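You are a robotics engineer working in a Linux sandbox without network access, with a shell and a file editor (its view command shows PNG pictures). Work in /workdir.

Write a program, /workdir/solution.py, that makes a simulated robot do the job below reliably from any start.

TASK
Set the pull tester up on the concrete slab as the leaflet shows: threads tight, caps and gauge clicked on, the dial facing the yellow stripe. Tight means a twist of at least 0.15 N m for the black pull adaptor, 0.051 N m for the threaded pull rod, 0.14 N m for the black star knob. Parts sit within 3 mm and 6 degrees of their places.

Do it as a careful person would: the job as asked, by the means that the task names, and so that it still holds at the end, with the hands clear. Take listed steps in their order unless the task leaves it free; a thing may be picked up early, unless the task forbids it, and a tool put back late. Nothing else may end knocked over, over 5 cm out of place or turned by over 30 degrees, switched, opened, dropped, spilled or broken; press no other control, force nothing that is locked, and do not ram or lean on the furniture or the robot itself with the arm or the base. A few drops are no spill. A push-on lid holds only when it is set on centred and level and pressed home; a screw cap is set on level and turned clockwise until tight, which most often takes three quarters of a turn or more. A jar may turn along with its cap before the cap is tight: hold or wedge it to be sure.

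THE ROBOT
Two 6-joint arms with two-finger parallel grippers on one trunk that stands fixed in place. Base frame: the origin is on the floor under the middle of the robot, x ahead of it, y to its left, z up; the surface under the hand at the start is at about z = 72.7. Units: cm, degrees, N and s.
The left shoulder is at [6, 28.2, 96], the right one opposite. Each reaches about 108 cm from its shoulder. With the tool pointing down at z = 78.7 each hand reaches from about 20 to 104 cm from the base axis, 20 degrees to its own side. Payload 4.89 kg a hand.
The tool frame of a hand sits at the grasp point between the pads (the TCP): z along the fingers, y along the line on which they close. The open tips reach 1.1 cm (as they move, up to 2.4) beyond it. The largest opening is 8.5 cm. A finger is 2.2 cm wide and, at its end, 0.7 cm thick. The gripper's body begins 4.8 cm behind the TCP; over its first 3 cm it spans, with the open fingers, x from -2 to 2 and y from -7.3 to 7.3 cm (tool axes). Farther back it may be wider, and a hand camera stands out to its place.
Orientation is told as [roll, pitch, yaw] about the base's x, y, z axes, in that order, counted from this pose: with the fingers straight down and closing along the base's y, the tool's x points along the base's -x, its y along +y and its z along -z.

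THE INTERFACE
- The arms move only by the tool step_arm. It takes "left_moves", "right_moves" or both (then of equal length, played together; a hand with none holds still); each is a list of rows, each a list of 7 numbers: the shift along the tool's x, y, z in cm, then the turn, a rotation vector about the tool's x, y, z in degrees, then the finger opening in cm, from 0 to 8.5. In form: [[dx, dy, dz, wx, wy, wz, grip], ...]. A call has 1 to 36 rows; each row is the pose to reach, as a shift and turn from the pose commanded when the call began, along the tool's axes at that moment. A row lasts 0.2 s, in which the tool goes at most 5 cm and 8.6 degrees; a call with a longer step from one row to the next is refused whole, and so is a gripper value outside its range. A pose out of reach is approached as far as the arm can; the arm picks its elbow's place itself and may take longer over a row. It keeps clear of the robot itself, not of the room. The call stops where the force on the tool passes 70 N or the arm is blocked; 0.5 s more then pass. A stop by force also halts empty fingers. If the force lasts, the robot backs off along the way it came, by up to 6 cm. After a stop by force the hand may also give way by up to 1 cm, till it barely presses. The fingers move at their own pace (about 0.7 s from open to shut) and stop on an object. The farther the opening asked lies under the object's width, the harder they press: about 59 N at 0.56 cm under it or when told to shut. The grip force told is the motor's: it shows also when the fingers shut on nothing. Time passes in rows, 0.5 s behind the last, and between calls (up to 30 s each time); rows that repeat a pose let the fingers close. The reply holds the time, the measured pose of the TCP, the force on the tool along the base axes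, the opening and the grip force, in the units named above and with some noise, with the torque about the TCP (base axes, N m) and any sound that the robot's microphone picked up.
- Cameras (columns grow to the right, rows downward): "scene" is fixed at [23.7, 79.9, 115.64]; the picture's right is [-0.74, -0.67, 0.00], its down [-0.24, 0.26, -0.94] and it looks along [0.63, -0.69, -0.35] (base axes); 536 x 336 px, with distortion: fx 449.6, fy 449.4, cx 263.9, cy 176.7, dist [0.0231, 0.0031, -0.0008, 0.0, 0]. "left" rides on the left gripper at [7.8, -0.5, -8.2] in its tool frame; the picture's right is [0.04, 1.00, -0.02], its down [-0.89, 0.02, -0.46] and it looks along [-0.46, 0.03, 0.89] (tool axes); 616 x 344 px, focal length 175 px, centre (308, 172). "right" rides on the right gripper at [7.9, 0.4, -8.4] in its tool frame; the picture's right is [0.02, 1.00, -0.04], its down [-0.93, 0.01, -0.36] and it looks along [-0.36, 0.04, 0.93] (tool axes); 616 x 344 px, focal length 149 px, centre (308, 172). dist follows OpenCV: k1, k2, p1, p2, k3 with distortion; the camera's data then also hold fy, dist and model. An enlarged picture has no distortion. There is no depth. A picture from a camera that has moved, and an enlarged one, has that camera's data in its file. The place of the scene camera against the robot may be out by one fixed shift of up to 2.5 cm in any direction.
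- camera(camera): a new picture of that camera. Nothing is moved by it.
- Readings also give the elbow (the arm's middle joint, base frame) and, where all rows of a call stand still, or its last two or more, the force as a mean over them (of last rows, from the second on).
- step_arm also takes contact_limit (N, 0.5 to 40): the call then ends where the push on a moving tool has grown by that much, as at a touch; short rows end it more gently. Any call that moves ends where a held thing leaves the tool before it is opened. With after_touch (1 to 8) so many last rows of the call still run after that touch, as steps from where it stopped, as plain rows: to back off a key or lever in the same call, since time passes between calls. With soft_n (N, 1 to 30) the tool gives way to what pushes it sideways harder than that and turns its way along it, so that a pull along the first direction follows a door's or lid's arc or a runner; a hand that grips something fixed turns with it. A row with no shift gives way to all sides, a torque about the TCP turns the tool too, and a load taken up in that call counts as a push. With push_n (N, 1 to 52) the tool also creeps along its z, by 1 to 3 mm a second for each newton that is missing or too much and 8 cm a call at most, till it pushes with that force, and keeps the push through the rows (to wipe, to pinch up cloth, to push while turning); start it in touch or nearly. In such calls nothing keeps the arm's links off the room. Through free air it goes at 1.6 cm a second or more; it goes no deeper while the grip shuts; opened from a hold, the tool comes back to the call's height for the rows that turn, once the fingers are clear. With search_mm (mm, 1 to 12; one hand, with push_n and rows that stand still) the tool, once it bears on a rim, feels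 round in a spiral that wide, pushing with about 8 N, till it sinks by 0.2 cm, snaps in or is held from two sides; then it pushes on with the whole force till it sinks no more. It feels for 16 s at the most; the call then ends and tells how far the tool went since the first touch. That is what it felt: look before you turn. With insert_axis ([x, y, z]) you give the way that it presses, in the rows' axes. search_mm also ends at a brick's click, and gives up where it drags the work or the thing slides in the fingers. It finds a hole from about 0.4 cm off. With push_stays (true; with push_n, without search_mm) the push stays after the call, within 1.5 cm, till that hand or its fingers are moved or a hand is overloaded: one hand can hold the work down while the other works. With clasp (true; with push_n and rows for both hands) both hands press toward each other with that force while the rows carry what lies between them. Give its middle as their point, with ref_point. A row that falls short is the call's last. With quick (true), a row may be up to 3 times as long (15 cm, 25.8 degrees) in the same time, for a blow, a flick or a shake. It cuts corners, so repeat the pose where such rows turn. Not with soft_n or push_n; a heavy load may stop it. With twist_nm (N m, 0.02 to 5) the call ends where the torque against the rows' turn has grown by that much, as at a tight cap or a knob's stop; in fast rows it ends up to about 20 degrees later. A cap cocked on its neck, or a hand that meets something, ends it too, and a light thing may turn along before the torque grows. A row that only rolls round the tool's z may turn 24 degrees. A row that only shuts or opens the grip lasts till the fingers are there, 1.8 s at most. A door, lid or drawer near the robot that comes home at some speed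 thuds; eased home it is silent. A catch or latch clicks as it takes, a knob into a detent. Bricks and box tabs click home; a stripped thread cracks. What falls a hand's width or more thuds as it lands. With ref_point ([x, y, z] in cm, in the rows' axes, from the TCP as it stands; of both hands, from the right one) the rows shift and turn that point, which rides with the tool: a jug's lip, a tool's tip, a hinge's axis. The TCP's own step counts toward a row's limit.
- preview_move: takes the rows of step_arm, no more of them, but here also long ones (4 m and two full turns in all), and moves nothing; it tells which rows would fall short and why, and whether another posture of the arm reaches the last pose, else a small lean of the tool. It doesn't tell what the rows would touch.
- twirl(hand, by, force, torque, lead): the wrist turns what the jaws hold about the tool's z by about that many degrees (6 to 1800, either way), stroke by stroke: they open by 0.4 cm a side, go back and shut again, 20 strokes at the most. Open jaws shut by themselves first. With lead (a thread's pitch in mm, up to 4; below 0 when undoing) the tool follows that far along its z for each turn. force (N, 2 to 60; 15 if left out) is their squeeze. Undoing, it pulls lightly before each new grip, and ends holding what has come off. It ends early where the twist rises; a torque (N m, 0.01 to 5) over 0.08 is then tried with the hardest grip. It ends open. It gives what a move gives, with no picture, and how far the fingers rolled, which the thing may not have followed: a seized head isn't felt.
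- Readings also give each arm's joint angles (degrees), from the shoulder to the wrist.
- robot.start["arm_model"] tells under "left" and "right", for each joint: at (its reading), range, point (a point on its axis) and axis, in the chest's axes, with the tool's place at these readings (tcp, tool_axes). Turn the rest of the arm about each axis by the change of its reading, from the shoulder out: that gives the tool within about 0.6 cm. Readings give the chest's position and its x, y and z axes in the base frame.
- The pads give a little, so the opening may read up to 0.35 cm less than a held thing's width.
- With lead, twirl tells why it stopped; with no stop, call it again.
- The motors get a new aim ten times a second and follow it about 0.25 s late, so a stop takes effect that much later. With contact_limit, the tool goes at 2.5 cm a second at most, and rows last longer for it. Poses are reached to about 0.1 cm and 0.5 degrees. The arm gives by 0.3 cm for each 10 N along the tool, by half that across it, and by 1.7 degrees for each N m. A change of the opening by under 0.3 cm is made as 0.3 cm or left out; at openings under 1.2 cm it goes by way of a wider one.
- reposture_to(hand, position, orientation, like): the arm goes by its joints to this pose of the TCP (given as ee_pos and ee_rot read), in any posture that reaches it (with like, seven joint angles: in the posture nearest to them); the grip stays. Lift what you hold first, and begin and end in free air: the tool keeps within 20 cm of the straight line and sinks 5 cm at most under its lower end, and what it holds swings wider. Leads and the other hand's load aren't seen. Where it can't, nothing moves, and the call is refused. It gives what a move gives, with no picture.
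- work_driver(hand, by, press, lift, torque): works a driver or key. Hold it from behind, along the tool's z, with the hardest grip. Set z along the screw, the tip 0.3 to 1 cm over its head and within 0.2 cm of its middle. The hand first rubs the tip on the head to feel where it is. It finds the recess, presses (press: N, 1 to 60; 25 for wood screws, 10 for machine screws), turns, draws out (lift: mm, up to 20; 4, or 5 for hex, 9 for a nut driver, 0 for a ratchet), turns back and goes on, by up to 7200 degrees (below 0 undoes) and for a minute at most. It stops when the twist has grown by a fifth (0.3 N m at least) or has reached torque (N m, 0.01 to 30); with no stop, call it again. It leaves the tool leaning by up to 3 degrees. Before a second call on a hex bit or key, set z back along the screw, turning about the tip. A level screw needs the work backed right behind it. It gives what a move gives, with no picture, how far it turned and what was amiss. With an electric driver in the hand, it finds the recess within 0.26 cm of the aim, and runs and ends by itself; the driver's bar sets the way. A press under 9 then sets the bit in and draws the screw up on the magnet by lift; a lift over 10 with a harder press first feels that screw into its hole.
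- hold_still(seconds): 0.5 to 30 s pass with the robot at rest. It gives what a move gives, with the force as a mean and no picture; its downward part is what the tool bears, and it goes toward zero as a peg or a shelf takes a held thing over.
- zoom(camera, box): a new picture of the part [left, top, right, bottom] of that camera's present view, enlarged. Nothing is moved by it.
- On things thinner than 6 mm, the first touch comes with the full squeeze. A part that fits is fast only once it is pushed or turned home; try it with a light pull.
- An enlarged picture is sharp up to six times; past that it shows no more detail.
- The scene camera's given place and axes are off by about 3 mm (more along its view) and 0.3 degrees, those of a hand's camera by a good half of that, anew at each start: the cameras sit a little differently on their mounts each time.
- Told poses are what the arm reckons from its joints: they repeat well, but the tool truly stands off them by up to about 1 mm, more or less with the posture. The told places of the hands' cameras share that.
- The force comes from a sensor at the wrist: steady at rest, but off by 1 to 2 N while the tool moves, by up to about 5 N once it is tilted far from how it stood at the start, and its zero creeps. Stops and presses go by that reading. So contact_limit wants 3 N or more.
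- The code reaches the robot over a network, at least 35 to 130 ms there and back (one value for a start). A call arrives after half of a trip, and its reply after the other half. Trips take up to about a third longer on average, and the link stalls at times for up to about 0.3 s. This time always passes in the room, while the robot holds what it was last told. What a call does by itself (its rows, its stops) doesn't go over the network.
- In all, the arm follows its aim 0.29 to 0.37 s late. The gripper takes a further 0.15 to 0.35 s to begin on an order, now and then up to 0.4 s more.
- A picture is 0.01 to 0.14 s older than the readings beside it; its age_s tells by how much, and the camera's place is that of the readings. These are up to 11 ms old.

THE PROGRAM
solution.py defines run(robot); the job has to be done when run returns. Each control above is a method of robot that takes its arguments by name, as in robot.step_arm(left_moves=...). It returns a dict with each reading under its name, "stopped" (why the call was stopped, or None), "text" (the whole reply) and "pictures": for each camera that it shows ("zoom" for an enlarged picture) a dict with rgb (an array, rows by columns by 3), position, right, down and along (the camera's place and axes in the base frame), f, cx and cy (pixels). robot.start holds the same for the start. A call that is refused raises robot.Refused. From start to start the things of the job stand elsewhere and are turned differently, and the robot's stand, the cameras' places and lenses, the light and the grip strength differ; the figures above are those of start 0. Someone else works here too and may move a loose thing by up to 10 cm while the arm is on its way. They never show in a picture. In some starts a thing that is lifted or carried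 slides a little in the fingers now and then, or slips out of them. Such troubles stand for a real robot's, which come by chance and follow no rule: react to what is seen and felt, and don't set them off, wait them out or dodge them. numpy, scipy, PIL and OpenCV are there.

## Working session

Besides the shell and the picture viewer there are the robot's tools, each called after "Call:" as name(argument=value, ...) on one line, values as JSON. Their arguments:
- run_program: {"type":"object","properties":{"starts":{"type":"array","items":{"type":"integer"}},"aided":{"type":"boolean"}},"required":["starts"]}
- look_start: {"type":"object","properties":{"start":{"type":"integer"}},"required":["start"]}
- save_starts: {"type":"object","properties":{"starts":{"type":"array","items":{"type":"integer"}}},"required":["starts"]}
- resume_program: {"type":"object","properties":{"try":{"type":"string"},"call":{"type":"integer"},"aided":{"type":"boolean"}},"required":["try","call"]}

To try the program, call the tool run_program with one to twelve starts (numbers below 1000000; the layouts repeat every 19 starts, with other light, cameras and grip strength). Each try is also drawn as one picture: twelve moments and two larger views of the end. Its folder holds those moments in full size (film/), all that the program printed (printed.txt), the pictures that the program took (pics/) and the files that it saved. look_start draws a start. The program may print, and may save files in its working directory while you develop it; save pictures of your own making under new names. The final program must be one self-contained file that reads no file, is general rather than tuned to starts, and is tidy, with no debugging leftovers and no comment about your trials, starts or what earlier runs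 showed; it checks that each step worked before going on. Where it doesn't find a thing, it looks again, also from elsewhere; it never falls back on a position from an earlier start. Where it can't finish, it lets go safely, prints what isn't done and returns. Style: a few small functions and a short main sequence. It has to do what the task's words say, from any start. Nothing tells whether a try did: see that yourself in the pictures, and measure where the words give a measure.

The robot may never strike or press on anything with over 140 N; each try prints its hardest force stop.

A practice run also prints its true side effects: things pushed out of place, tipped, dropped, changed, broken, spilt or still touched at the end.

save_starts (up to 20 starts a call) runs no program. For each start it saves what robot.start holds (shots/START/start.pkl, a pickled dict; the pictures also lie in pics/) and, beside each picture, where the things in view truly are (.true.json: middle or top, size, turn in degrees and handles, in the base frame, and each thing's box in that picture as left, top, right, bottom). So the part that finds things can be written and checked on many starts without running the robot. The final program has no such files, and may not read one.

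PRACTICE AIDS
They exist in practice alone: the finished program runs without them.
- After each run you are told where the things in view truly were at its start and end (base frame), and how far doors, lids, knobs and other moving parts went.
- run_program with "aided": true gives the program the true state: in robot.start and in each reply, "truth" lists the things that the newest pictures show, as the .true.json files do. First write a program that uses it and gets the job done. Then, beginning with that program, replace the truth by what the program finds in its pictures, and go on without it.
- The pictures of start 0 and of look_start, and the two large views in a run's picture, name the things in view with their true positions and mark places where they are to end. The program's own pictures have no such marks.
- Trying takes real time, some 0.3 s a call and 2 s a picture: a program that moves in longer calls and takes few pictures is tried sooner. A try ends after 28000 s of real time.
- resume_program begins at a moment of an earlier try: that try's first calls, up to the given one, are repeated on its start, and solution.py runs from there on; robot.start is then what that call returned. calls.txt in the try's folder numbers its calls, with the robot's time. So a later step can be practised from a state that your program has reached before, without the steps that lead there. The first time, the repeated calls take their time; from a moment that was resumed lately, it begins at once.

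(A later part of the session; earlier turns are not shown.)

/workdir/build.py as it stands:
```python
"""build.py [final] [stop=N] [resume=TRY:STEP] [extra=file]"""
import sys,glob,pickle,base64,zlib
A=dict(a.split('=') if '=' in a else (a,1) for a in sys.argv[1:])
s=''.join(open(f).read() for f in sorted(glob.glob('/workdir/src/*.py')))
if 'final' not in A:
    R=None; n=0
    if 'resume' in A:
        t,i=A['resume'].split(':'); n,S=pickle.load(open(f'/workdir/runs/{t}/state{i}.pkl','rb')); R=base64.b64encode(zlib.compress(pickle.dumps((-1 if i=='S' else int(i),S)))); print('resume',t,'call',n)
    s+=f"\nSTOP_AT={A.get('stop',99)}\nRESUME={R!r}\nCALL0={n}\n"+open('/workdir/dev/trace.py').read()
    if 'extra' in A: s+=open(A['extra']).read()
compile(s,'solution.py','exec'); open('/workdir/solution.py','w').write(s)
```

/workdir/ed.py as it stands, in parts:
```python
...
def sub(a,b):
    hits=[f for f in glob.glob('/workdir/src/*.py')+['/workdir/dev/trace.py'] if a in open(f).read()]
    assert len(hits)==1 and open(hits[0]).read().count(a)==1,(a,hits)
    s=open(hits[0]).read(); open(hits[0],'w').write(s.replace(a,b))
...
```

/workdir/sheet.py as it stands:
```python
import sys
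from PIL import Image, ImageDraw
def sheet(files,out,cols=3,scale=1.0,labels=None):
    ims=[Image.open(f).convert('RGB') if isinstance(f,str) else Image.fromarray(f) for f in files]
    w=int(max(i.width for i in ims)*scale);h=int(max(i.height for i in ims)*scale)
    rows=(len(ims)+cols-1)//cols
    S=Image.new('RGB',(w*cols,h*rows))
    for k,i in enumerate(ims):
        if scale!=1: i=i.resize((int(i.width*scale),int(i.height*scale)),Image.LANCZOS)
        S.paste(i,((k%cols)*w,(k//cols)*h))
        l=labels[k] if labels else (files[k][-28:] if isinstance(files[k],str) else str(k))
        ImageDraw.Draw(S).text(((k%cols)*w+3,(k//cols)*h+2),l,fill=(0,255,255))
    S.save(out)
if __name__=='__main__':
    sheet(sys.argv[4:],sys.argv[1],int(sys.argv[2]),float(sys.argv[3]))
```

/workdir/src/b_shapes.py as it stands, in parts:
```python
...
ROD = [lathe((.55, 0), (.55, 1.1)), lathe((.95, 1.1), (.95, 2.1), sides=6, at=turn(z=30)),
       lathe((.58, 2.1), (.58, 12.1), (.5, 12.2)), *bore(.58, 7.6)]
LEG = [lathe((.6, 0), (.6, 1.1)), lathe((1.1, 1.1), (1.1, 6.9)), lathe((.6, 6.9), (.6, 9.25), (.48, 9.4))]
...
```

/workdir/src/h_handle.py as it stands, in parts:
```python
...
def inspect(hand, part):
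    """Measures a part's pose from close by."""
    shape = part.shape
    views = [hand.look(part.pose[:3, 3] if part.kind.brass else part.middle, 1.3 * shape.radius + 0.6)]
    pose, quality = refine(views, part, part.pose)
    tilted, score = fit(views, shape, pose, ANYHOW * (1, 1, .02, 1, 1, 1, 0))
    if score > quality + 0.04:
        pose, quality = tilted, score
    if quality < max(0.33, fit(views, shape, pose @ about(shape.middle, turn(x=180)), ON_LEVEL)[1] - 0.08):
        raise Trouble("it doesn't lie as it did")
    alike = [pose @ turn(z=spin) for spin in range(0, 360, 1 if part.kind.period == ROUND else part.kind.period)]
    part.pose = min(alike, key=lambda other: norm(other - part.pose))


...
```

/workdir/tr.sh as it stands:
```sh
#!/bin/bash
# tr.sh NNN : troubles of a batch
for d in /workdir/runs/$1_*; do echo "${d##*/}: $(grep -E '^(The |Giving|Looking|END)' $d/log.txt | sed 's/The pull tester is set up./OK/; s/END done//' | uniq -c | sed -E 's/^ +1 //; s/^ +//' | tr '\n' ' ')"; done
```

```bash
cd /workdir && cat ed.py t6.py && python3 - <<'E'
from ed import *
sub("(.58, 12.1), (.5, 12.2))","(.58, 11.95), (.5, 12.05))")
sub("if score > quality + 0.04:","if score > quality + 0.13:")
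E
cp -r src dev/src_v29; python3 build.py; cat devlib.py | head -60
```

```text
import glob
def sub(a,b):
    hits=[f for f in glob.glob('/workdir/src/*.py')+['/workdir/dev/trace.py'] if a in open(f).read()]
    assert len(hits)==1 and open(hits[0]).read().count(a)==1,(a,hits)
    s=open(hits[0]).read(); open(hits[0],'w').write(s.replace(a,b))
def redef(name,text):
    """replace top-level def/class `name` by text"""
    import re
    for f in glob.glob('/workdir/src/*.py'):
        s=open(f).read(); m=re.search(rf'^(def|class) {name}\b.*?(?=^\n\n\S|\n\n\Z|\Z)',s,re.S|re.M)
        if m:
            rest=s[m.end():].lstrip('\n'); new=text.strip('\n')
            open(f,'w').write(s[:m.start()]+(new+'\n\n\n' if new else '')+rest); return
    raise KeyError(name)
from devlib import *
g=source(); globals().update({k:v for k,v in g.items() if k[0]!='_'})
G=pickle.load(open('gauges.pkl','rb'))
def ps(P): return f"{P[:3,3].round(1)} yaw {bearing(P[:3,0]):.0f} tilt {np.degrees(np.arccos(np.clip(P[2,2],-1,1))):.0f}"
def pl(p,r): return f"{r.hand.name} w{r.width:.1f} pick {ps(p.pose@r.grasp@DOWNWARD)} put {ps(r.goal@r.grasp@DOWNWARD)} y.z {abs(r.grasp[2,1]):.1f}"
def layout(s):
    b=bench_of(g,RUNS.get(s,'021_start2')); b.board.shape=Shape(BOARD,b.size)
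    L=b.fixtures[3]; L.shape=Shape(L.shape.bodies,1.01/1.04)
    if s in G: b.parts[-1].pose=G[s]
    b.ground=np.array([p.middle[:2] for p in [b.slab]+b.parts if p.pose is not None]); return b
if __name__=='__main__':
  for s in map(int,sys.argv[1:]):
    b=layout(s); t=time.time(); print('--',s,ps(b.slab.pose))
    for p in b.parts:
        if p.pose is None: print('  missing',p.name); continue
        for k in range(3):
            r=plan_seating(b,p,things_at_turn(b,p))
            if r: break
            r=plan_relay(b,p,things_at_turn(b,p))
            if not r: r=plan_relay(b,p,b.things(p)); print('  EARLY')
            if not r: print('  FAIL',p.name,p.middle); break
            print('  relay',p.name,pl(p,r)); p.pose=r.goal
        if r and (k or p.name!='gauge' and (p.pose@r.grasp)[2,2]>-.9): print('  seat',p.name,pl(p,r))
    print('  cpu',round(time.time()-t))
import json,pickle,time,glob,sys
import numpy as np
from PIL import Image
from sheet import sheet
np.set_printoptions(suppress=True,linewidth=170,precision=3)
def pic(path):
    d=json.load(open(path+'.json')); d={k:np.array(v) if isinstance(v,list) else v for k,v in d.items()}
    d['rgb']=np.array(Image.open(path+'.png').convert('RGB')); return d
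import cv2
def overlay(v,P,crop=None,gain=1.0,size=300):
    uv=v.project(P); 
    if crop is None:
        im=np.uint8(np.clip(v.rgb*gain,0,255)); q=uv
    else:
        c=(uv.min(0)+uv.max(0))/2; h=np.ptp(uv,axis=0).max()*crop/2+4; k=size/2/h
        A=np.array([[k,0,size/2-k*c[0]],[0,k,size/2-k*c[1]]]); im=cv2.warpAffine(np.uint8(np.clip(v.rgb*gain,0,255)),A,(size,size),flags=cv2.INTER_CUBIC); q=uv*k+A[:,2]
    im=np.ascontiguousarray(im)
    for u in q:
        if abs(u).max()<5000: cv2.circle(im,(int(round(u[0]*8)),int(round(u[1]*8))),6,(0,255,0),-1,cv2.LINE_AA,3)
    return im
def source():
    g={}; exec(''.join(open(f).read() for f in sorted(glob.glob('/workdir/src/*.py'))),g); return g
def zooms(run):
    """call number -> picture path"""
    calls=[int(l.split()[0]) for l in open(f'/workdir/runs/{run}/calls.txt') if l.split()[-1]=='zoom']
    files=sorted(glob.glob(f'/workdir/runs/{run}/pics/*_zoom.png'),key=lambda f:int(f.split('/')[-1].split('_')[0]))
    return dict(zip(calls[len(calls)-len(files):],[f[:-4] for f in files]))
def bench_of(g,run,i='S'):
    n,S=pickle.load(open(f'/workdir/runs/{run}/state{i}.pkl','rb')); st=int(run.split('start')[1])
    class R: start=pickle.load(open(f'/workdir/shots/{st%38}/start.pkl','rb'))
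    b=g['Bench'](R); b.size=S['size']; b.ground=S['ground']; b.fixtures=[g['Thing'](g['Shape'](*m),p) for m,p in S['fixtures']]; b.slab=b.fixtures[0]; b.board=b.fixtures[S['board']]
    for h,(m,a,o) in zip(b.hands,S['hands']):
        h.mount,h.opening=m,o
        if h.name==S['busy']: b.busy=h
    b.parts=g['list_parts'](b.size)
    for p,q in zip(b.parts,S['parts']): p.pose=q
    b.call=n; return b
def view_of(g,b,run,call):
    side=[l.split()[3] for l in open(f'/workdir/runs/{run}/log.txt') if l.startswith('      . ') and int(l.split()[1])<call][-1]
    return g['View'](pic(zooms(run)[call]),b.hands[side=='r'].mount)
def show(run,calls,w=400,cols=4,out='v1.jpg'):
    z=zooms(run); ims=[cv2.resize(np.array(Image.open(z[c]+'.png').convert('RGB')),(w,w*344//616)) for c in calls]
    return ims
def tile(ims,cols=4,out='v1.jpg'):
    ims=list(ims)+[0*ims[0]]*(-len(ims)%cols)
    Image.fromarray(np.vstack([np.hstack(ims[i:i+cols]) for i in range(0,len(ims),cols)])).save(out,quality=88)
RUNS={0:'020_start0',1:'019_start1',3:'020_start3',4:'020_start4',5:'020_start5',6:'019_start6',7:'017_start7',8:'020_start8',9:'020_start9',10:'016_start10',11:'016_start11',12:'020_start12',13:'020_start13',14:'020_start14',15:'020_start15',16:'019_start16',17:'017_start17',18:'020_start18'}
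def survey_views(g,b,run):
    return [view_of(g,b,run,c) for c in sorted(zooms(run)) if c<=b.call][-16:]
def drops():
    out=[]
    for f in sorted(glob.glob('/workdir/runs/021_*/drops.pkl')):
        run=f.split('/')[-2]
        for r in pickle.load(open(f,'rb')):
            r['run']=run; r['s']=int(run.split('start')[1]); r['true']=r['end'][0]
            if r['true'] and r['true']['centre'][2]>60: out.append(r)
    return out
```

```bash
cd /workdir && (OMP_NUM_THREADS=1 python3 t6.py 0 1 2 3 4 5 6 7 8 > o1.txt 2>&1 & OMP_NUM_THREADS=1 python3 t6.py 9 10 11 12 13 14 15 16 17 18 > o2.txt 2>&1; wait); cat o1.txt o2.txt | cut -c1-170
```

```text
-- 0 [85.   8.4 78.8] yaw -84 tilt 0
  EARLY
  relay cap left w2.2 pick [104.3   7.3  75.2] yaw 154 tilt 40 put [68.   0.5 75.2] yaw -90 tilt 40 y.z 0.0
  seat cap left w2.2 pick [67.8  2.1 75.4] yaw -20 tilt 5 put [85.6  1.6 90.3] yaw -39 tilt 5 y.z 0.0
  relay gauge right w5.1 pick [104.9 -13.5  75. ] yaw -135 tilt 40 put [68.1 10.1 75. ] yaw -120 tilt 40 y.z 0.9
  seat gauge left w5.1 pick [68.8 10.5 75.6] yaw -60 tilt 25 put [77.1  8.5 94.8] yaw -24 tilt 65 y.z 0.0
  cpu 66
-- 1 [57.7 -8.4 78.4] yaw -61 tilt 0
  cpu 4
-- 2 [67.3 10.7 79.4] yaw -65 tilt 0
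  cpu 7
-- 3 [59.4  8.2 78.1] yaw -55 tilt 0
  cpu 6
-- 4 [65.   5.7 79.6] yaw -79 tilt 0
  cpu 6
-- 5 [69.2  9.2 78.7] yaw -112 tilt 0
  relay gauge right w4.6 pick [ 72.3 -37.1  75.5] yaw -40 tilt 0 put [82.4 -2.7 75.5] yaw -60 tilt 0 y.z 0.0
  seat gauge right w4.6 pick [82.9 -3.5 75.6] yaw -60 tilt 35 put [62.6 10.8 93.4] yaw 23 tilt 55 y.z 0.0
  cpu 11
-- 6 [66.1  4.5 80. ] yaw -84 tilt 0
  cpu 6
-- 7 [63.3  7.2 78.5] yaw -75 tilt 0
  relay gauge right w5.0 pick [ 43.2 -27.8  74.7] yaw -21 tilt 0 put [43.3  1.6 74.7] yaw 30 tilt 0 y.z 0.0
  seat gauge left w5.0 pick [42.5  1.1 74.9] yaw -150 tilt 35 put [56.2  6.2 94.3] yaw -30 tilt 55 y.z 0.0
  cpu 15
-- 8 [71.6  0.  78.9] yaw -126 tilt 0
  cpu 6
-- 9 [84.2  6.1 79.1] yaw -76 tilt 0
  relay gauge right w5.4 pick [ 98.5 -22.4  75.1] yaw -147 tilt 10 put [69.4 -4.3 75.1] yaw 30 tilt 10 y.z 0.0
  seat gauge left w5.4 pick [68.5 -4.9 75. ] yaw -150 tilt 35 put [76.5  4.8 95.9] yaw -16 tilt 55 y.z 0.0
  cpu 30
-- 10 [73.5 15.4 79.9] yaw -73 tilt 0
  relay gauge right w5.2 pick [ 79.1 -33.3  75.9] yaw 44 tilt 0 put [57.2  5.6 75.9] yaw 30 tilt 0 y.z 0.0
  seat gauge left w5.2 pick [56.5  5.1 76.1] yaw -150 tilt 35 put [66.1 13.8 96. ] yaw -13 tilt 55 y.z 0.0
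  cpu 24
-- 11 [43.6  9.5 78.3] yaw -99 tilt 0
  relay cap right w2.1 pick [ 34.7 -36.7  75.3] yaw -17 tilt 15 put [30.4 -7.7 75.3] yaw 30 tilt 15 y.z 0.0
  seat cap left w2.1 pick [30.  -8.  75.1] yaw -50 tilt 0 put [44.6 15.8 88.8] yaw -54 tilt 0 y.z 0.0
  missing cap
  relay gauge right w4.7 pick [ 28.  -27.4  75.1] yaw 54 tilt 20 put [57.   1.1 75.1] yaw 25 tilt 20 y.z 0.6
  seat gauge left w4.7 pick [56.9  1.6 75. ] yaw 60 tilt 40 put [36.6 10.2 93.2] yaw 6 tilt 50 y.z 0.0
  cpu 19
-- 12 [46.2  1.4 78.7] yaw -93 tilt 0
  seat cap right w2.3 pick [ 25.  -41.   74.9] yaw -0 tilt 40 put [47.6  9.6 90.4] yaw 42 tilt 40 y.z 0.0
  relay gauge right w5.3 pick [ 34.2 -22.9  75.5] yaw 62 tilt 5 put [28.4 -8.7 74.5] yaw 120 tilt 5 y.z 0.0
  seat gauge right w5.3 pick [28.8 -9.3 74.6] yaw -60 tilt 30 put [38.8  1.  95. ] yaw 42 tilt 60 y.z 0.0
  cpu 11
-- 13 [76.2  7.2 80. ] yaw -92 tilt 0
  relay gauge right w5.3 pick [91.7  1.9 76.7] yaw 19 tilt 15 put [60.1 13.4 76.7] yaw 55 tilt 15 y.z 0.6
  seat gauge left w5.3 pick [60.  14.  75.8] yaw 90 tilt 45 put [68.6  7.7 96.8] yaw -17 tilt 45 y.z 0.0
  cpu 14
-- 14 [61.9 -9.  80. ] yaw -92 tilt 0
  cpu 4
-- 15 [75.1 -3.5 79.4] yaw -93 tilt 0
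  cpu 6
-- 16 [66.  10.1 79.8] yaw -66 tilt 0
  cpu 5
-- 17 [62.3 11.3 77.8] yaw -132 tilt 0
  cpu 6
-- 18 [60.3  5.2 79.5] yaw -49 tilt 0
  cpu 4
```

Call:
run_program(starts=[27,28,31,34,36,37,38,40,41,43], aided=true)

```text
start 27: the program ran to its end; ended at 1484 s after 708 calls; force stops 0; side effects: none; picture: runs/029_start27/film.png
truly, at the start (base frame, cm): tester foot plate middle [59.1, 19.7, 73.6], turned 108.0 degrees; red tester bridge middle [75.9, 27.7, 74.1], turned -135.0 degrees; blue load cell middle [91.2, 16.1, 74.4], turned 165.0 degrees; tester leg middle [94.1, -24.1, 79.1], turned 147.0 degrees; bearing washer middle [86.4, -25.2, 74.9], turned -91.0 degrees; tester leg middle [94.5, -29.4, 79.1], turned -126.0 degrees; bearing washer middle [87.4, -37.8, 74.9], turned -75.0 degrees; brass ball cage middle [86.9, -31.5, 75.0], turned -92.0 degrees; black pull adaptor middle [60.8, 7.5, 74.6], turned -85.0 degrees; threaded pull rod middle [95.0, -34.7, 80.5], turned -11.0 degrees; black star knob middle [67.0, -23.9, 74.6], turned 88.0 degrees; load gauge middle [79.0, -45.8, 75.0], turned 165.0 degrees; black leg cap middle [81.7, -37.9, 74.7], turned -72.0 degrees; black leg cap middle [87.9, -12.0, 73.9], turned 22.0 degrees; concrete test slab middle [71.6, 0.0, 76.7], turned -126.0 degrees
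truly, at the end (base frame, cm): tester foot plate middle [71.5, 0.1, 79.4], turned -126.0 degrees; red tester bridge middle [71.6, 0.1, 86.7], turned -127.0 degrees; blue load cell middle [69.6, 1.6, 88.5], turned -127.0 degrees; tester leg middle [75.5, 5.4, 83.5], turned -168.0 degrees; bearing washer middle [71.5, 0.0, 90.1], turned -68.0 degrees; tester leg middle [67.6, -5.2, 83.5], turned -101.0 degrees; bearing washer middle [71.6, 0.1, 91.2], turned -55.0 degrees; brass ball cage middle [71.5, 0.1, 90.7], turned -47.0 degrees; black pull adaptor middle [71.5, 0.0, 80.4], turned -137.0 degrees; threaded pull rod middle [71.5, 0.0, 86.9], turned 169.0 degrees; black star knob middle [71.5, 0.0, 93.0], turned 105.0 degrees; load gauge middle [66.8, 3.7, 92.3], turned -127.0 degrees; black leg cap middle [75.5, 5.4, 88.0], turned -17.0 degrees; black leg cap middle [67.6, -5.2, 88.0], turned 32.0 degrees

start 28: the program ran to its end; ended at 1659 s after 754 calls; force stops 0; side effects: none; picture: runs/029_start28/film.png
truly, at the start (base frame, cm): tester foot plate middle [72.9, 29.5, 73.3], turned -111.0 degrees; red tester bridge middle [84.7, 33.9, 73.7], turned -98.0 degrees; blue load cell middle [96.3, 33.4, 74.1], turned 78.0 degrees; tester leg middle [88.2, -14.5, 79.4], turned 175.0 degrees; bearing washer middle [79.6, -15.1, 74.7], turned 110.0 degrees; tester leg middle [88.3, -20.4, 79.4], turned 177.0 degrees; bearing washer middle [79.7, -29.2, 74.7], turned 75.0 degrees; brass ball cage middle [79.6, -22.1, 74.8], turned -83.0 degrees; black pull adaptor middle [70.2, 3.4, 74.3], turned -1.0 degrees; threaded pull rod middle [88.3, -26.4, 80.9], turned 174.0 degrees; black star knob middle [93.7, -46.1, 74.3], turned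 -82.0 degrees; load gauge middle [98.0, -22.9, 73.8], turned 123.0 degrees; black leg cap middle [73.6, -43.2, 73.5], turned -10.0 degrees; black leg cap middle [67.9, -12.6, 74.5], turned -126.0 degrees; tester parts board middle [79.1, -24.3, 74.1], turned -89.0 degrees; concrete test slab middle [84.2, 6.0, 76.7], turned -76.0 degrees
truly, at the end (base frame, cm): tester foot plate middle [84.1, 5.9, 79.7], turned 104.0 degrees; red tester bridge middle [84.1, 5.9, 87.8], turned 104.0 degrees; blue load cell middle [81.5, 5.3, 89.9], turned -76.0 degrees; tester leg middle [82.3, 13.1, 84.3], turned -166.0 degrees; bearing washer middle [84.2, 6.0, 91.7], turned 149.0 degrees; tester leg middle [85.9, -1.2, 84.3], turned -147.0 degrees; bearing washer middle [84.2, 6.0, 92.8], turned 103.0 degrees; brass ball cage middle [84.2, 6.0, 92.3], turned -42.0 degrees; black pull adaptor middle [84.2, 6.0, 80.8], turned -150.0 degrees; threaded pull rod middle [84.2, 6.0, 88.0], turned 112.0 degrees; black star knob middle [84.2, 6.0, 94.8], turned 145.0 degrees; load gauge middle [77.7, 4.3, 94.0], turned -76.0 degrees; black leg cap middle [85.9, -1.2, 89.3], turned 48.0 degrees; black leg cap middle [82.3, 13.1, 89.3], turned -126.0 degrees

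start 31: the program ran to its end; ended at 1696 s after 805 calls; force stops 0; side effects: none; picture: runs/029_start31/film.png
truly, at the start (base frame, cm): tester foot plate middle [30.6, 23.1, 73.0], turned 85.0 degrees; red tester bridge middle [41.8, 30.6, 73.4], turned -91.0 degrees; blue load cell middle [60.4, 23.9, 73.8], turned 86.0 degrees; tester leg middle [50.8, -20.1, 79.0], turned -169.0 degrees; bearing washer middle [41.2, -26.1, 74.4], turned 80.0 degrees; tester leg middle [49.9, -25.9, 79.0], turned -106.0 degrees; bearing washer middle [40.1, -32.9, 74.4], turned -105.0 degrees; brass ball cage middle [42.3, -19.3, 74.4], turned -96.0 degrees; black pull adaptor middle [42.5, -47.2, 74.0], turned -26.0 degrees; threaded pull rod middle [48.9, -31.7, 80.5], turned 140.0 degrees; black star knob middle [31.0, 0.1, 74.0], turned -82.0 degrees; load gauge middle [34.5, -22.3, 74.4], turned -28.0 degrees; black leg cap middle [58.2, -7.3, 73.2], turned 172.0 degrees; black leg cap middle [23.5, -41.0, 73.2], turned 124.0 degrees; pull tester leaflet middle [79.1, 9.0, 85.3], turned -93.0 degrees; concrete test slab middle [46.2, 1.4, 76.4], turned -93.0 degrees
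truly, at the end (base frame, cm): tester foot plate middle [46.2, 1.4, 79.3], turned 87.0 degrees; red tester bridge middle [46.2, 1.4, 87.2], turned 87.0 degrees; blue load cell middle [43.5, 1.6, 89.3], turned -92.0 degrees; tester leg middle [46.6, 8.6, 83.8], turned -152.0 degrees; bearing washer middle [46.2, 1.3, 92.2], turned 104.0 degrees; tester leg middle [45.9, -5.7, 83.8], turned -65.0 degrees; bearing washer middle [46.2, 1.3, 91.0], turned -71.0 degrees; brass ball cage middle [46.2, 1.4, 91.6], turned -78.0 degrees; black pull adaptor middle [46.2, 1.4, 80.4], turned -158.0 degrees; threaded pull rod middle [46.2, 1.4, 87.4], turned -84.0 degrees; black star knob middle [46.2, 1.4, 94.2], turned -87.0 degrees; load gauge middle [39.6, 1.7, 93.4], turned -93.0 degrees; black leg cap middle [45.9, -5.7, 88.7], turned 35.0 degrees; black leg cap middle [46.6, 8.6, 88.7], turned -168.0 degrees; tester parts board middle [40.4, -28.1, 73.8], turned -99.0 degrees

start 34: the program ran to its end; ended at 1518 s after 683 calls; force stops 0; side effects: none; picture: runs/029_start34/film.png
truly, at the start (base frame, cm): tester foot plate middle [80.3, 24.6, 73.8], turned 85.0 degrees; red tester bridge middle [66.9, 22.2, 74.2], turned -107.0 degrees; blue load cell middle [56.6, 27.7, 74.6], turned -32.0 degrees; tester leg middle [78.3, -22.0, 79.7], turned -16.0 degrees; bearing washer middle [69.8, -28.9, 75.2], turned -85.0 degrees; tester leg middle [77.8, -33.4, 79.7], turned 174.0 degrees; bearing washer middle [69.4, -35.6, 75.2], turned 105.0 degrees; brass ball cage middle [70.0, -22.2, 75.2], turned -90.0 degrees; black pull adaptor middle [89.7, -18.9, 74.8], turned 141.0 degrees; threaded pull rod middle [78.1, -27.7, 81.1], turned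 48.0 degrees; black star knob middle [85.0, -41.5, 74.8], turned 177.0 degrees; load gauge middle [77.9, -50.2, 74.3], turned -74.0 degrees; black leg cap middle [72.7, -40.4, 75.0], turned 38.0 degrees; black leg cap middle [62.2, -52.3, 74.0], turned -52.0 degrees; concrete test slab middle [75.1, -3.5, 77.1], turned -93.0 degrees; tester parts board middle [69.1, -30.9, 74.5], turned -93.0 degrees
truly, at the end (base frame, cm): tester foot plate middle [75.0, -3.6, 80.0], turned -93.0 degrees; red tester bridge middle [75.1, -3.6, 87.7], turned 87.0 degrees; blue load cell middle [72.4, -3.4, 89.7], turned -93.0 degrees; tester leg middle [75.5, 3.5, 84.3], turned 20.0 degrees; bearing washer middle [75.1, -3.5, 91.4], turned -72.0 degrees; tester leg middle [74.7, -10.6, 84.3], turned -141.0 degrees; bearing washer middle [75.1, -3.5, 92.6], turned 131.0 degrees; brass ball cage middle [75.1, -3.5, 92.0], turned -122.0 degrees; black pull adaptor middle [75.1, -3.5, 81.1], turned 112.0 degrees; threaded pull rod middle [75.1, -3.5, 87.9], turned -132.0 degrees; black star knob middle [75.1, -3.5, 94.5], turned -104.0 degrees; load gauge middle [68.7, -3.1, 93.7], turned -93.0 degrees; black leg cap middle [75.5, 3.5, 89.2], turned 90.0 degrees; black leg cap middle [74.7, -10.6, 89.2], turned 16.0 degrees

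start 36: the program ran to its end; ended at 1537 s after 690 calls; force stops 0; side effects: none; picture: runs/029_start36/film.png
truly, at the start (base frame, cm): tester foot plate middle [36.8, 22.7, 72.8], turned 85.0 degrees; red tester bridge middle [52.7, 31.3, 73.3], turned -108.0 degrees; blue load cell middle [63.5, 38.3, 73.6], turned 56.0 degrees; tester leg middle [62.6, -15.3, 78.1], turned 51.0 degrees; bearing washer middle [56.0, -9.6, 74.1], turned -81.0 degrees; tester leg middle [61.8, -20.4, 78.1], turned 39.0 degrees; bearing washer middle [55.0, -15.5, 74.1], turned -79.0 degrees; brass ball cage middle [54.1, -21.5, 74.1], turned 72.0 degrees; black pull adaptor middle [45.0, 16.4, 73.8], turned -18.0 degrees; threaded pull rod middle [63.4, -10.3, 79.4], turned -175.0 degrees; black star knob middle [47.3, -40.9, 73.8], turned 51.0 degrees; load gauge middle [59.1, -35.8, 73.3], turned 87.0 degrees; black leg cap middle [37.8, -11.2, 73.1], turned -95.0 degrees; black leg cap middle [41.7, 6.9, 73.1], turned 63.0 degrees; tester parts board middle [54.3, -17.3, 73.5], turned -99.0 degrees; concrete test slab middle [62.4, 11.3, 75.8], turned -132.0 degrees
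truly, at the end (base frame, cm): tester foot plate middle [62.5, 11.5, 78.4], turned -132.0 degrees; red tester bridge middle [62.5, 11.5, 85.3], turned -133.0 degrees; blue load cell middle [60.7, 13.1, 87.1], turned -133.0 degrees; tester leg middle [58.3, 6.8, 82.3], turned 75.0 degrees; bearing washer middle [62.5, 11.5, 88.7], turned -72.0 degrees; tester leg middle [66.8, 16.1, 82.3], turned 87.0 degrees; bearing washer middle [62.5, 11.5, 89.7], turned -65.0 degrees; brass ball cage middle [62.5, 11.5, 89.2], turned 106.0 degrees; black pull adaptor middle [62.6, 11.5, 79.4], turned 72.0 degrees; threaded pull rod middle [62.6, 11.5, 85.5], turned 42.0 degrees; black star knob middle [62.6, 11.5, 91.4], turned -174.0 degrees; load gauge middle [58.3, 15.4, 90.7], turned -133.0 degrees; black leg cap middle [58.3, 6.8, 86.7], turned -87.0 degrees; black leg cap middle [66.8, 16.1, 86.7], turned 93.0 degrees; tester parts board middle [54.3, -17.3, 73.5], turned -99.0 degrees

start 37: the program ran to its end; ended at 1572 s after 748 calls; force stops 1, the hardest at 70 N; side effects: none; picture: runs/029_start37/film.png
truly, at the start (base frame, cm): tester foot plate middle [36.3, 29.2, 74.6], turned 85.0 degrees; red tester bridge middle [52.8, 32.9, 75.0], turned -67.0 degrees; blue load cell middle [63.8, 30.7, 75.3], turned 51.0 degrees; tester leg middle [56.5, -16.3, 79.8], turned -87.0 degrees; bearing washer middle [49.4, -23.2, 75.8], turned 74.0 degrees; tester leg middle [56.8, -21.4, 79.8], turned 14.0 degrees; bearing washer middle [49.8, -29.2, 75.8], turned -76.0 degrees; brass ball cage middle [49.1, -17.2, 75.9], turned -80.0 degrees; black pull adaptor middle [32.5, 6.9, 75.5], turned -172.0 degrees; threaded pull rod middle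 [57.1, -26.5, 81.1], turned 107.0 degrees; black star knob middle [67.3, -17.7, 75.5], turned -92.0 degrees; load gauge middle [62.3, -29.3, 75.2], turned 93.0 degrees; black leg cap middle [38.5, -5.2, 74.8], turned 26.0 degrees; black leg cap middle [41.9, 3.8, 74.8], turned -8.0 degrees; concrete test slab middle [60.2, 5.1, 77.5], turned -49.0 degrees; tester parts board middle [49.1, -25.1, 75.2], turned -87.0 degrees
truly, at the end (base frame, cm): tester foot plate middle [60.2, 5.0, 80.1], turned -49.0 degrees; red tester bridge middle [60.2, 5.0, 87.0], turned -49.0 degrees; blue load cell middle [58.4, 3.4, 88.8], turned -49.0 degrees; tester leg middle [56.1, 9.8, 84.0], turned -68.0 degrees; bearing washer middle [60.2, 5.1, 90.3], turned 93.0 degrees; tester leg middle [64.3, 0.3, 84.0], turned 0.0 degrees; bearing washer middle [60.2, 5.0, 91.3], turned -52.0 degrees; brass ball cage middle [60.2, 5.0, 90.8], turned -81.0 degrees; black pull adaptor middle [60.2, 5.1, 81.1], turned 125.0 degrees; threaded pull rod middle [60.2, 5.1, 87.2], turned -82.0 degrees; black star knob middle [60.2, 5.1, 93.1], turned -56.0 degrees; load gauge middle [55.8, 1.3, 92.4], turned -49.0 degrees; black leg cap middle [56.1, 9.8, 88.3], turned 38.0 degrees; black leg cap middle [64.3, 0.3, 88.3], turned -7.0 degrees; tester parts board middle [49.0, -25.1, 75.3], turned -87.0 degrees

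start 38: the program ran to its end; ended at 1820 s after 809 calls; force stops 0; side effects: none; picture: runs/029_start38/film.png
truly, at the start (base frame, cm): tester foot plate middle [68.5, 33.5, 73.3], turned 132.0 degrees; red tester bridge middle [84.7, 42.2, 73.8], turned 170.0 degrees; blue load cell middle [88.2, 28.5, 74.1], turned 166.0 degrees; tester leg middle [92.0, -13.8, 79.1], turned 112.0 degrees; bearing washer middle [83.6, -20.7, 74.7], turned -93.0 degrees; tester leg middle [91.9, -19.4, 79.1], turned 110.0 degrees; bearing washer middle [83.4, -27.4, 74.7], turned 95.0 degrees; brass ball cage middle [83.8, -14.0, 74.7], turned -89.0 degrees; black pull adaptor middle [97.6, -6.1, 74.3], turned 5.0 degrees; threaded pull rod middle [91.7, -25.1, 80.6], turned 53.0 degrees; black star knob middle [71.4, -33.2, 75.3], turned -92.0 degrees; load gauge middle [105.1, -11.6, 73.8], turned 20.0 degrees; black leg cap middle [65.3, -9.6, 73.6], turned 97.0 degrees; black leg cap middle [105.5, 6.6, 73.6], turned -83.0 degrees; concrete test slab middle [85.1, 8.4, 76.6], turned -84.0 degrees
truly, at the end (base frame, cm): tester foot plate middle [84.9, 8.3, 79.5], turned 96.0 degrees; red tester bridge middle [85.0, 8.3, 87.1], turned 95.0 degrees; blue load cell middle [82.3, 8.1, 89.1], turned -85.0 degrees; tester leg middle [85.6, 1.3, 83.8], turned 140.0 degrees; bearing washer middle [85.0, 8.3, 90.8], turned -5.0 degrees; tester leg middle [84.3, 15.3, 83.8], turned 96.0 degrees; bearing washer middle [85.0, 8.3, 91.9], turned 112.0 degrees; brass ball cage middle [85.0, 8.3, 91.3], turned -96.0 degrees; black pull adaptor middle [85.0, 8.3, 80.5], turned -108.0 degrees; threaded pull rod middle [85.0, 8.3, 87.3], turned 157.0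 degrees; black star knob middle [85.0, 8.3, 93.8], turned -62.0 degrees; load gauge middle [78.6, 7.7, 93.0], turned -85.0 degrees; black leg cap middle [84.3, 15.3, 88.5], turned 87.0 degrees; black leg cap middle [85.6, 1.3, 88.5], turned 23.0 degrees

start 40: the program ran to its end; ended at 1598 s after 749 calls; force stops 0; side effects: none; picture: runs/029_start40/film.png
truly, at the start (base frame, cm): tester foot plate middle [52.1, 45.7, 73.6], turned -109.0 degrees; red tester bridge middle [67.7, 37.9, 74.1], turned 71.0 degrees; blue load cell middle [77.0, 28.5, 74.5], turned 50.0 degrees; tester leg middle [74.5, -11.7, 79.8], turned 67.0 degrees; bearing washer middle [65.7, -19.0, 75.1], turned 104.0 degrees; tester leg middle [74.3, -17.6, 79.8], turned 172.0 degrees; bearing washer middle [65.5, -26.0, 75.1], turned 89.0 degrees; brass ball cage middle [65.9, -12.0, 75.1], turned -108.0 degrees; black pull adaptor middle [85.4, 18.5, 74.7], turned 22.0 degrees; threaded pull rod middle [74.2, -23.5, 81.3], turned 48.0 degrees; black star knob middle [54.3, -40.2, 74.7], turned -145.0 degrees; load gauge middle [69.9, -40.1, 74.2], turned -61.0 degrees; black leg cap middle [47.6, -24.5, 73.9], turned 123.0 degrees; black leg cap middle [57.2, -16.5, 74.9], turned -173.0 degrees; tester parts board middle [65.1, -21.1, 74.4], turned -92.0 degrees; concrete test slab middle [67.4, 10.8, 77.1], turned -65.0 degrees
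truly, at the end (base frame, cm): tester foot plate middle [67.4, 10.7, 80.1], turned 115.0 degrees; red tester bridge middle [67.5, 10.8, 88.1], turned -65.0 degrees; blue load cell middle [64.9, 9.6, 90.2], turned -65.0 degrees; tester leg middle [70.6, 4.2, 84.6], turned 74.0 degrees; bearing washer middle [67.4, 10.7, 93.2], turned 122.0 degrees; tester leg middle [64.3, 17.4, 84.6], turned 120.0 degrees; bearing washer middle [67.4, 10.7, 92.0], turned 108.0 degrees; brass ball cage middle [67.4, 10.7, 92.6], turned -94.0 degrees; black pull adaptor middle [67.4, 10.8, 81.2], turned -90.0 degrees; threaded pull rod middle [67.4, 10.8, 88.3], turned 82.0 degrees; black star knob middle [67.4, 10.8, 95.2], turned -166.0 degrees; load gauge middle [61.4, 7.9, 94.4], turned -64.0 degrees; black leg cap middle [64.3, 17.4, 89.6], turned -173.0 degrees; black leg cap middle [70.6, 4.2, 89.6], turned -156.0 degrees

start 41: the program ran to its end; ended at 1523 s after 701 calls; force stops 0; side effects: none; picture: runs/029_start41/film.png
truly, at the start (base frame, cm): tester foot plate middle [45.8, 26.5, 73.1], turned -93.0 degrees; red tester bridge middle [61.8, 41.0, 73.5], turned 144.0 degrees; blue load cell middle [64.0, 30.7, 73.9], turned -127.0 degrees; tester leg middle [67.3, -18.9, 78.4], turned -106.0 degrees; bearing washer middle [60.0, -17.2, 74.4], turned 69.0 degrees; tester leg middle [65.9, -23.8, 78.4], turned -106.0 degrees; bearing washer middle [56.6, -28.9, 74.4], turned -106.0 degrees; brass ball cage middle [58.3, -23.1, 74.4], turned 64.0 degrees; black pull adaptor middle [77.0, 0.7, 74.0], turned 160.0 degrees; threaded pull rod middle [64.5, -28.8, 79.7], turned -129.0 degrees; black star knob middle [45.3, -22.3, 74.0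], turned -47.0 degrees; load gauge middle [79.1, -16.0, 73.6], turned -46.0 degrees; black leg cap middle [48.9, 0.5, 73.3], turned 85.0 degrees; black leg cap middle [40.7, -2.2, 73.3], turned 15.0 degrees; concrete test slab middle [59.4, 8.1, 76.1], turned -55.0 degrees; pull tester leaflet middle [93.0, 18.8, 86.5], turned -91.0 degrees
truly, at the end (base frame, cm): tester foot plate middle [59.4, 8.1, 78.7], turned -55.0 degrees; red tester bridge middle [59.5, 8.2, 85.7], turned 124.0 degrees; blue load cell middle [57.5, 6.8, 87.5], turned -55.0 degrees; tester leg middle [55.8, 13.4, 82.7], turned -58.0 degrees; bearing washer middle [59.4, 8.1, 89.1], turned 92.0 degrees; tester leg middle [63.0, 2.9, 82.7], turned -120.0 degrees; bearing washer middle [59.5, 8.1, 90.1], turned -69.0 degrees; brass ball cage middle [59.5, 8.1, 89.6], turned 112.0 degrees; black pull adaptor middle [59.5, 8.2, 79.7], turned -127.0 degrees; threaded pull rod middle [59.5, 8.2, 85.9], turned 173.0 degrees; black star knob middle [59.5, 8.2, 91.8], turned 109.0 degrees; load gauge middle [54.7, 4.9, 91.1], turned -56.0 degrees; black leg cap middle [63.0, 2.9, 87.0], turned 41.0 degrees; black leg cap middle [55.8, 13.4, 87.0], turned 45.0 degrees; tester parts board middle [57.3, -24.7, 73.8], turned -106.0 degrees

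start 43: the program ran to its end; ended at 1503 s after 709 calls; force stops 0; side effects: none; picture: runs/029_start43/film.png
truly, at the start (base frame, cm): tester foot plate middle [53.5, 34.6, 73.7], turned -116.0 degrees; red tester bridge middle [64.4, 36.7, 74.1], turned -90.0 degrees; blue load cell middle [76.9, 24.9, 74.4], turned -55.0 degrees; tester leg middle [77.2, -11.9, 79.0], turned 77.0 degrees; bearing washer middle [70.2, -18.9, 75.0], turned -76.0 degrees; tester leg middle [77.9, -22.1, 79.0], turned -3.0 degrees; bearing washer middle [70.6, -24.8, 75.0], turned 116.0 degrees; brass ball cage middle [69.8, -12.8, 75.0], turned 76.0 degrees; black pull adaptor middle [88.0, -32.1, 74.6], turned -24.0 degrees; threaded pull rod middle [77.6, -17.0, 80.3], turned -54.0 degrees; black star knob middle [61.1, -37.8, 74.6], turned -80.0 degrees; load gauge middle [71.8, -36.7, 74.2], turned 50.0 degrees; black leg cap middle [82.9, -12.1, 73.9], turned 141.0 degrees; black leg cap middle [55.9, 6.8, 73.9], turned -155.0 degrees; concrete test slab middle [69.2, 9.1, 76.7], turned -112.0 degrees; tester parts board middle [69.9, -20.7, 74.4], turned -86.0 degrees
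truly, at the end (base frame, cm): tester foot plate middle [69.2, 9.2, 79.3], turned -112.0 degrees; red tester bridge middle [69.2, 9.2, 86.2], turned -113.0 degrees; blue load cell middle [67.0, 10.1, 88.0], turned -112.0 degrees; tester leg middle [71.6, 15.1, 83.2], turned 81.0 degrees; bearing washer middle [69.1, 9.1, 89.5], turned -61.0 degrees; tester leg middle [66.8, 3.4, 83.2], turned 15.0 degrees; bearing washer middle [69.1, 9.2, 90.5], turned 133.0 degrees; brass ball cage middle [69.2, 9.1, 90.0], turned 96.0 degrees; black pull adaptor middle [69.2, 9.1, 80.2], turned -176.0 degrees; threaded pull rod middle [69.2, 9.1, 86.4], turned -98.0 degrees; black star knob middle [69.2, 9.1, 92.3], turned 133.0 degrees; load gauge middle [63.9, 11.4, 91.6], turned -112.0 degrees; black leg cap middle [71.6, 15.1, 87.5], turned 167.0 degrees; black leg cap middle [66.8, 3.4, 87.5], turned -109.0 degrees
```

```bash
cd /workdir; ./tr.sh 029; ls runs/029_start37; cat runs/029_start37/printed.txt; grep -h "tighten" runs/029_*/log.txt | awk '{print $5,$6,$7,$8,$9,$10}' | tr '\n' ';'
```

```text
029_start27: The cap: it doesn't lie as it did. OK  
029_start28: The gauge: it doesn't lie as it did. OK  
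029_start31: The cap: it doesn't lie as it did. 3 The cap: the right arm was stopped on its way. OK  
029_start34: The bridge: it doesn't lie as it did. OK  
029_start36: The star knob: it slipped out of the fingers. OK  
029_start37: The load cell: it doesn't lie as it did. The star knob: it slipped out of the fingers. OK  
029_start38: The foot plate: it doesn't lie as it did. The load cell: it slipped out of the fingers. OK  
029_start40: The pull rod: it doesn't sit in its place. OK  
029_start41: OK  
029_start43: OK  
calls.txt
film
film.png
log.txt
pics
printed.txt
solution.py
state0.pkl
state1.pkl
state10.pkl
state11.pkl
state12.pkl
state13.pkl
state2.pkl
state3.pkl
state4.pkl
state5.pkl
state6.pkl
state7.pkl
state8.pkl
state9.pkl
stateS.pkl
truth.pkl
True [0. 0.11 0.06]  ;True [0.06 0.03 0.04]  ;True [-0.05 0.01 0.04]  ;True [ 0.01 -0.06 0.06] ;True [ 0.05 -0.08 0.04] ;False [-0.03 -0.12 0.29]  ;True [-0.07 -0.13 -0.01]  ;True [-0.05 0. 0.05]  ;True [-0.22 0.06 0.02]  ;True [0.03 0.19 0.01]  ;True [-0.02 -0.02 0.07]  ;True [-0.01 0.02 0.05]  ;True [-0.15 0.22 -0.16]  ;True [-0.07 -0.09 0.07]  ;True [-0.08 -0.09 0.04]  ;True [-0.1 0. 0.03]  ;True [-0.02 0.13 0.07]  ;True [ 0.01 -0.09 0.02] ;True [0.04 0.04 0.05]  ;True [-0.03 0.04 0.04]  ;True [-0.04 -0.14 0.03]  ;False [-0.08 -0.14 0.16]  ;True [-0.06 -0.12 -0.01]  ;True [-0.06 0.01 0.04]  ;True [-0.01 -0.02 0.05]  ;True [-0.04 -0.01 0.05]  ;True [0.04 0.03 0.02]  ;True [ 0.03 -0.06 0.05] ;True [-0.08 0.02 -0.04]  ;True [-0.04 -0.09 0.08]  ;True [ 0.06 -0.06 0.06] ;True [ 0.01 -0.08 0. ];False [ 0.09 -0.03 0.29] ;True [ 0.11 -0.11 0.01] ;
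```

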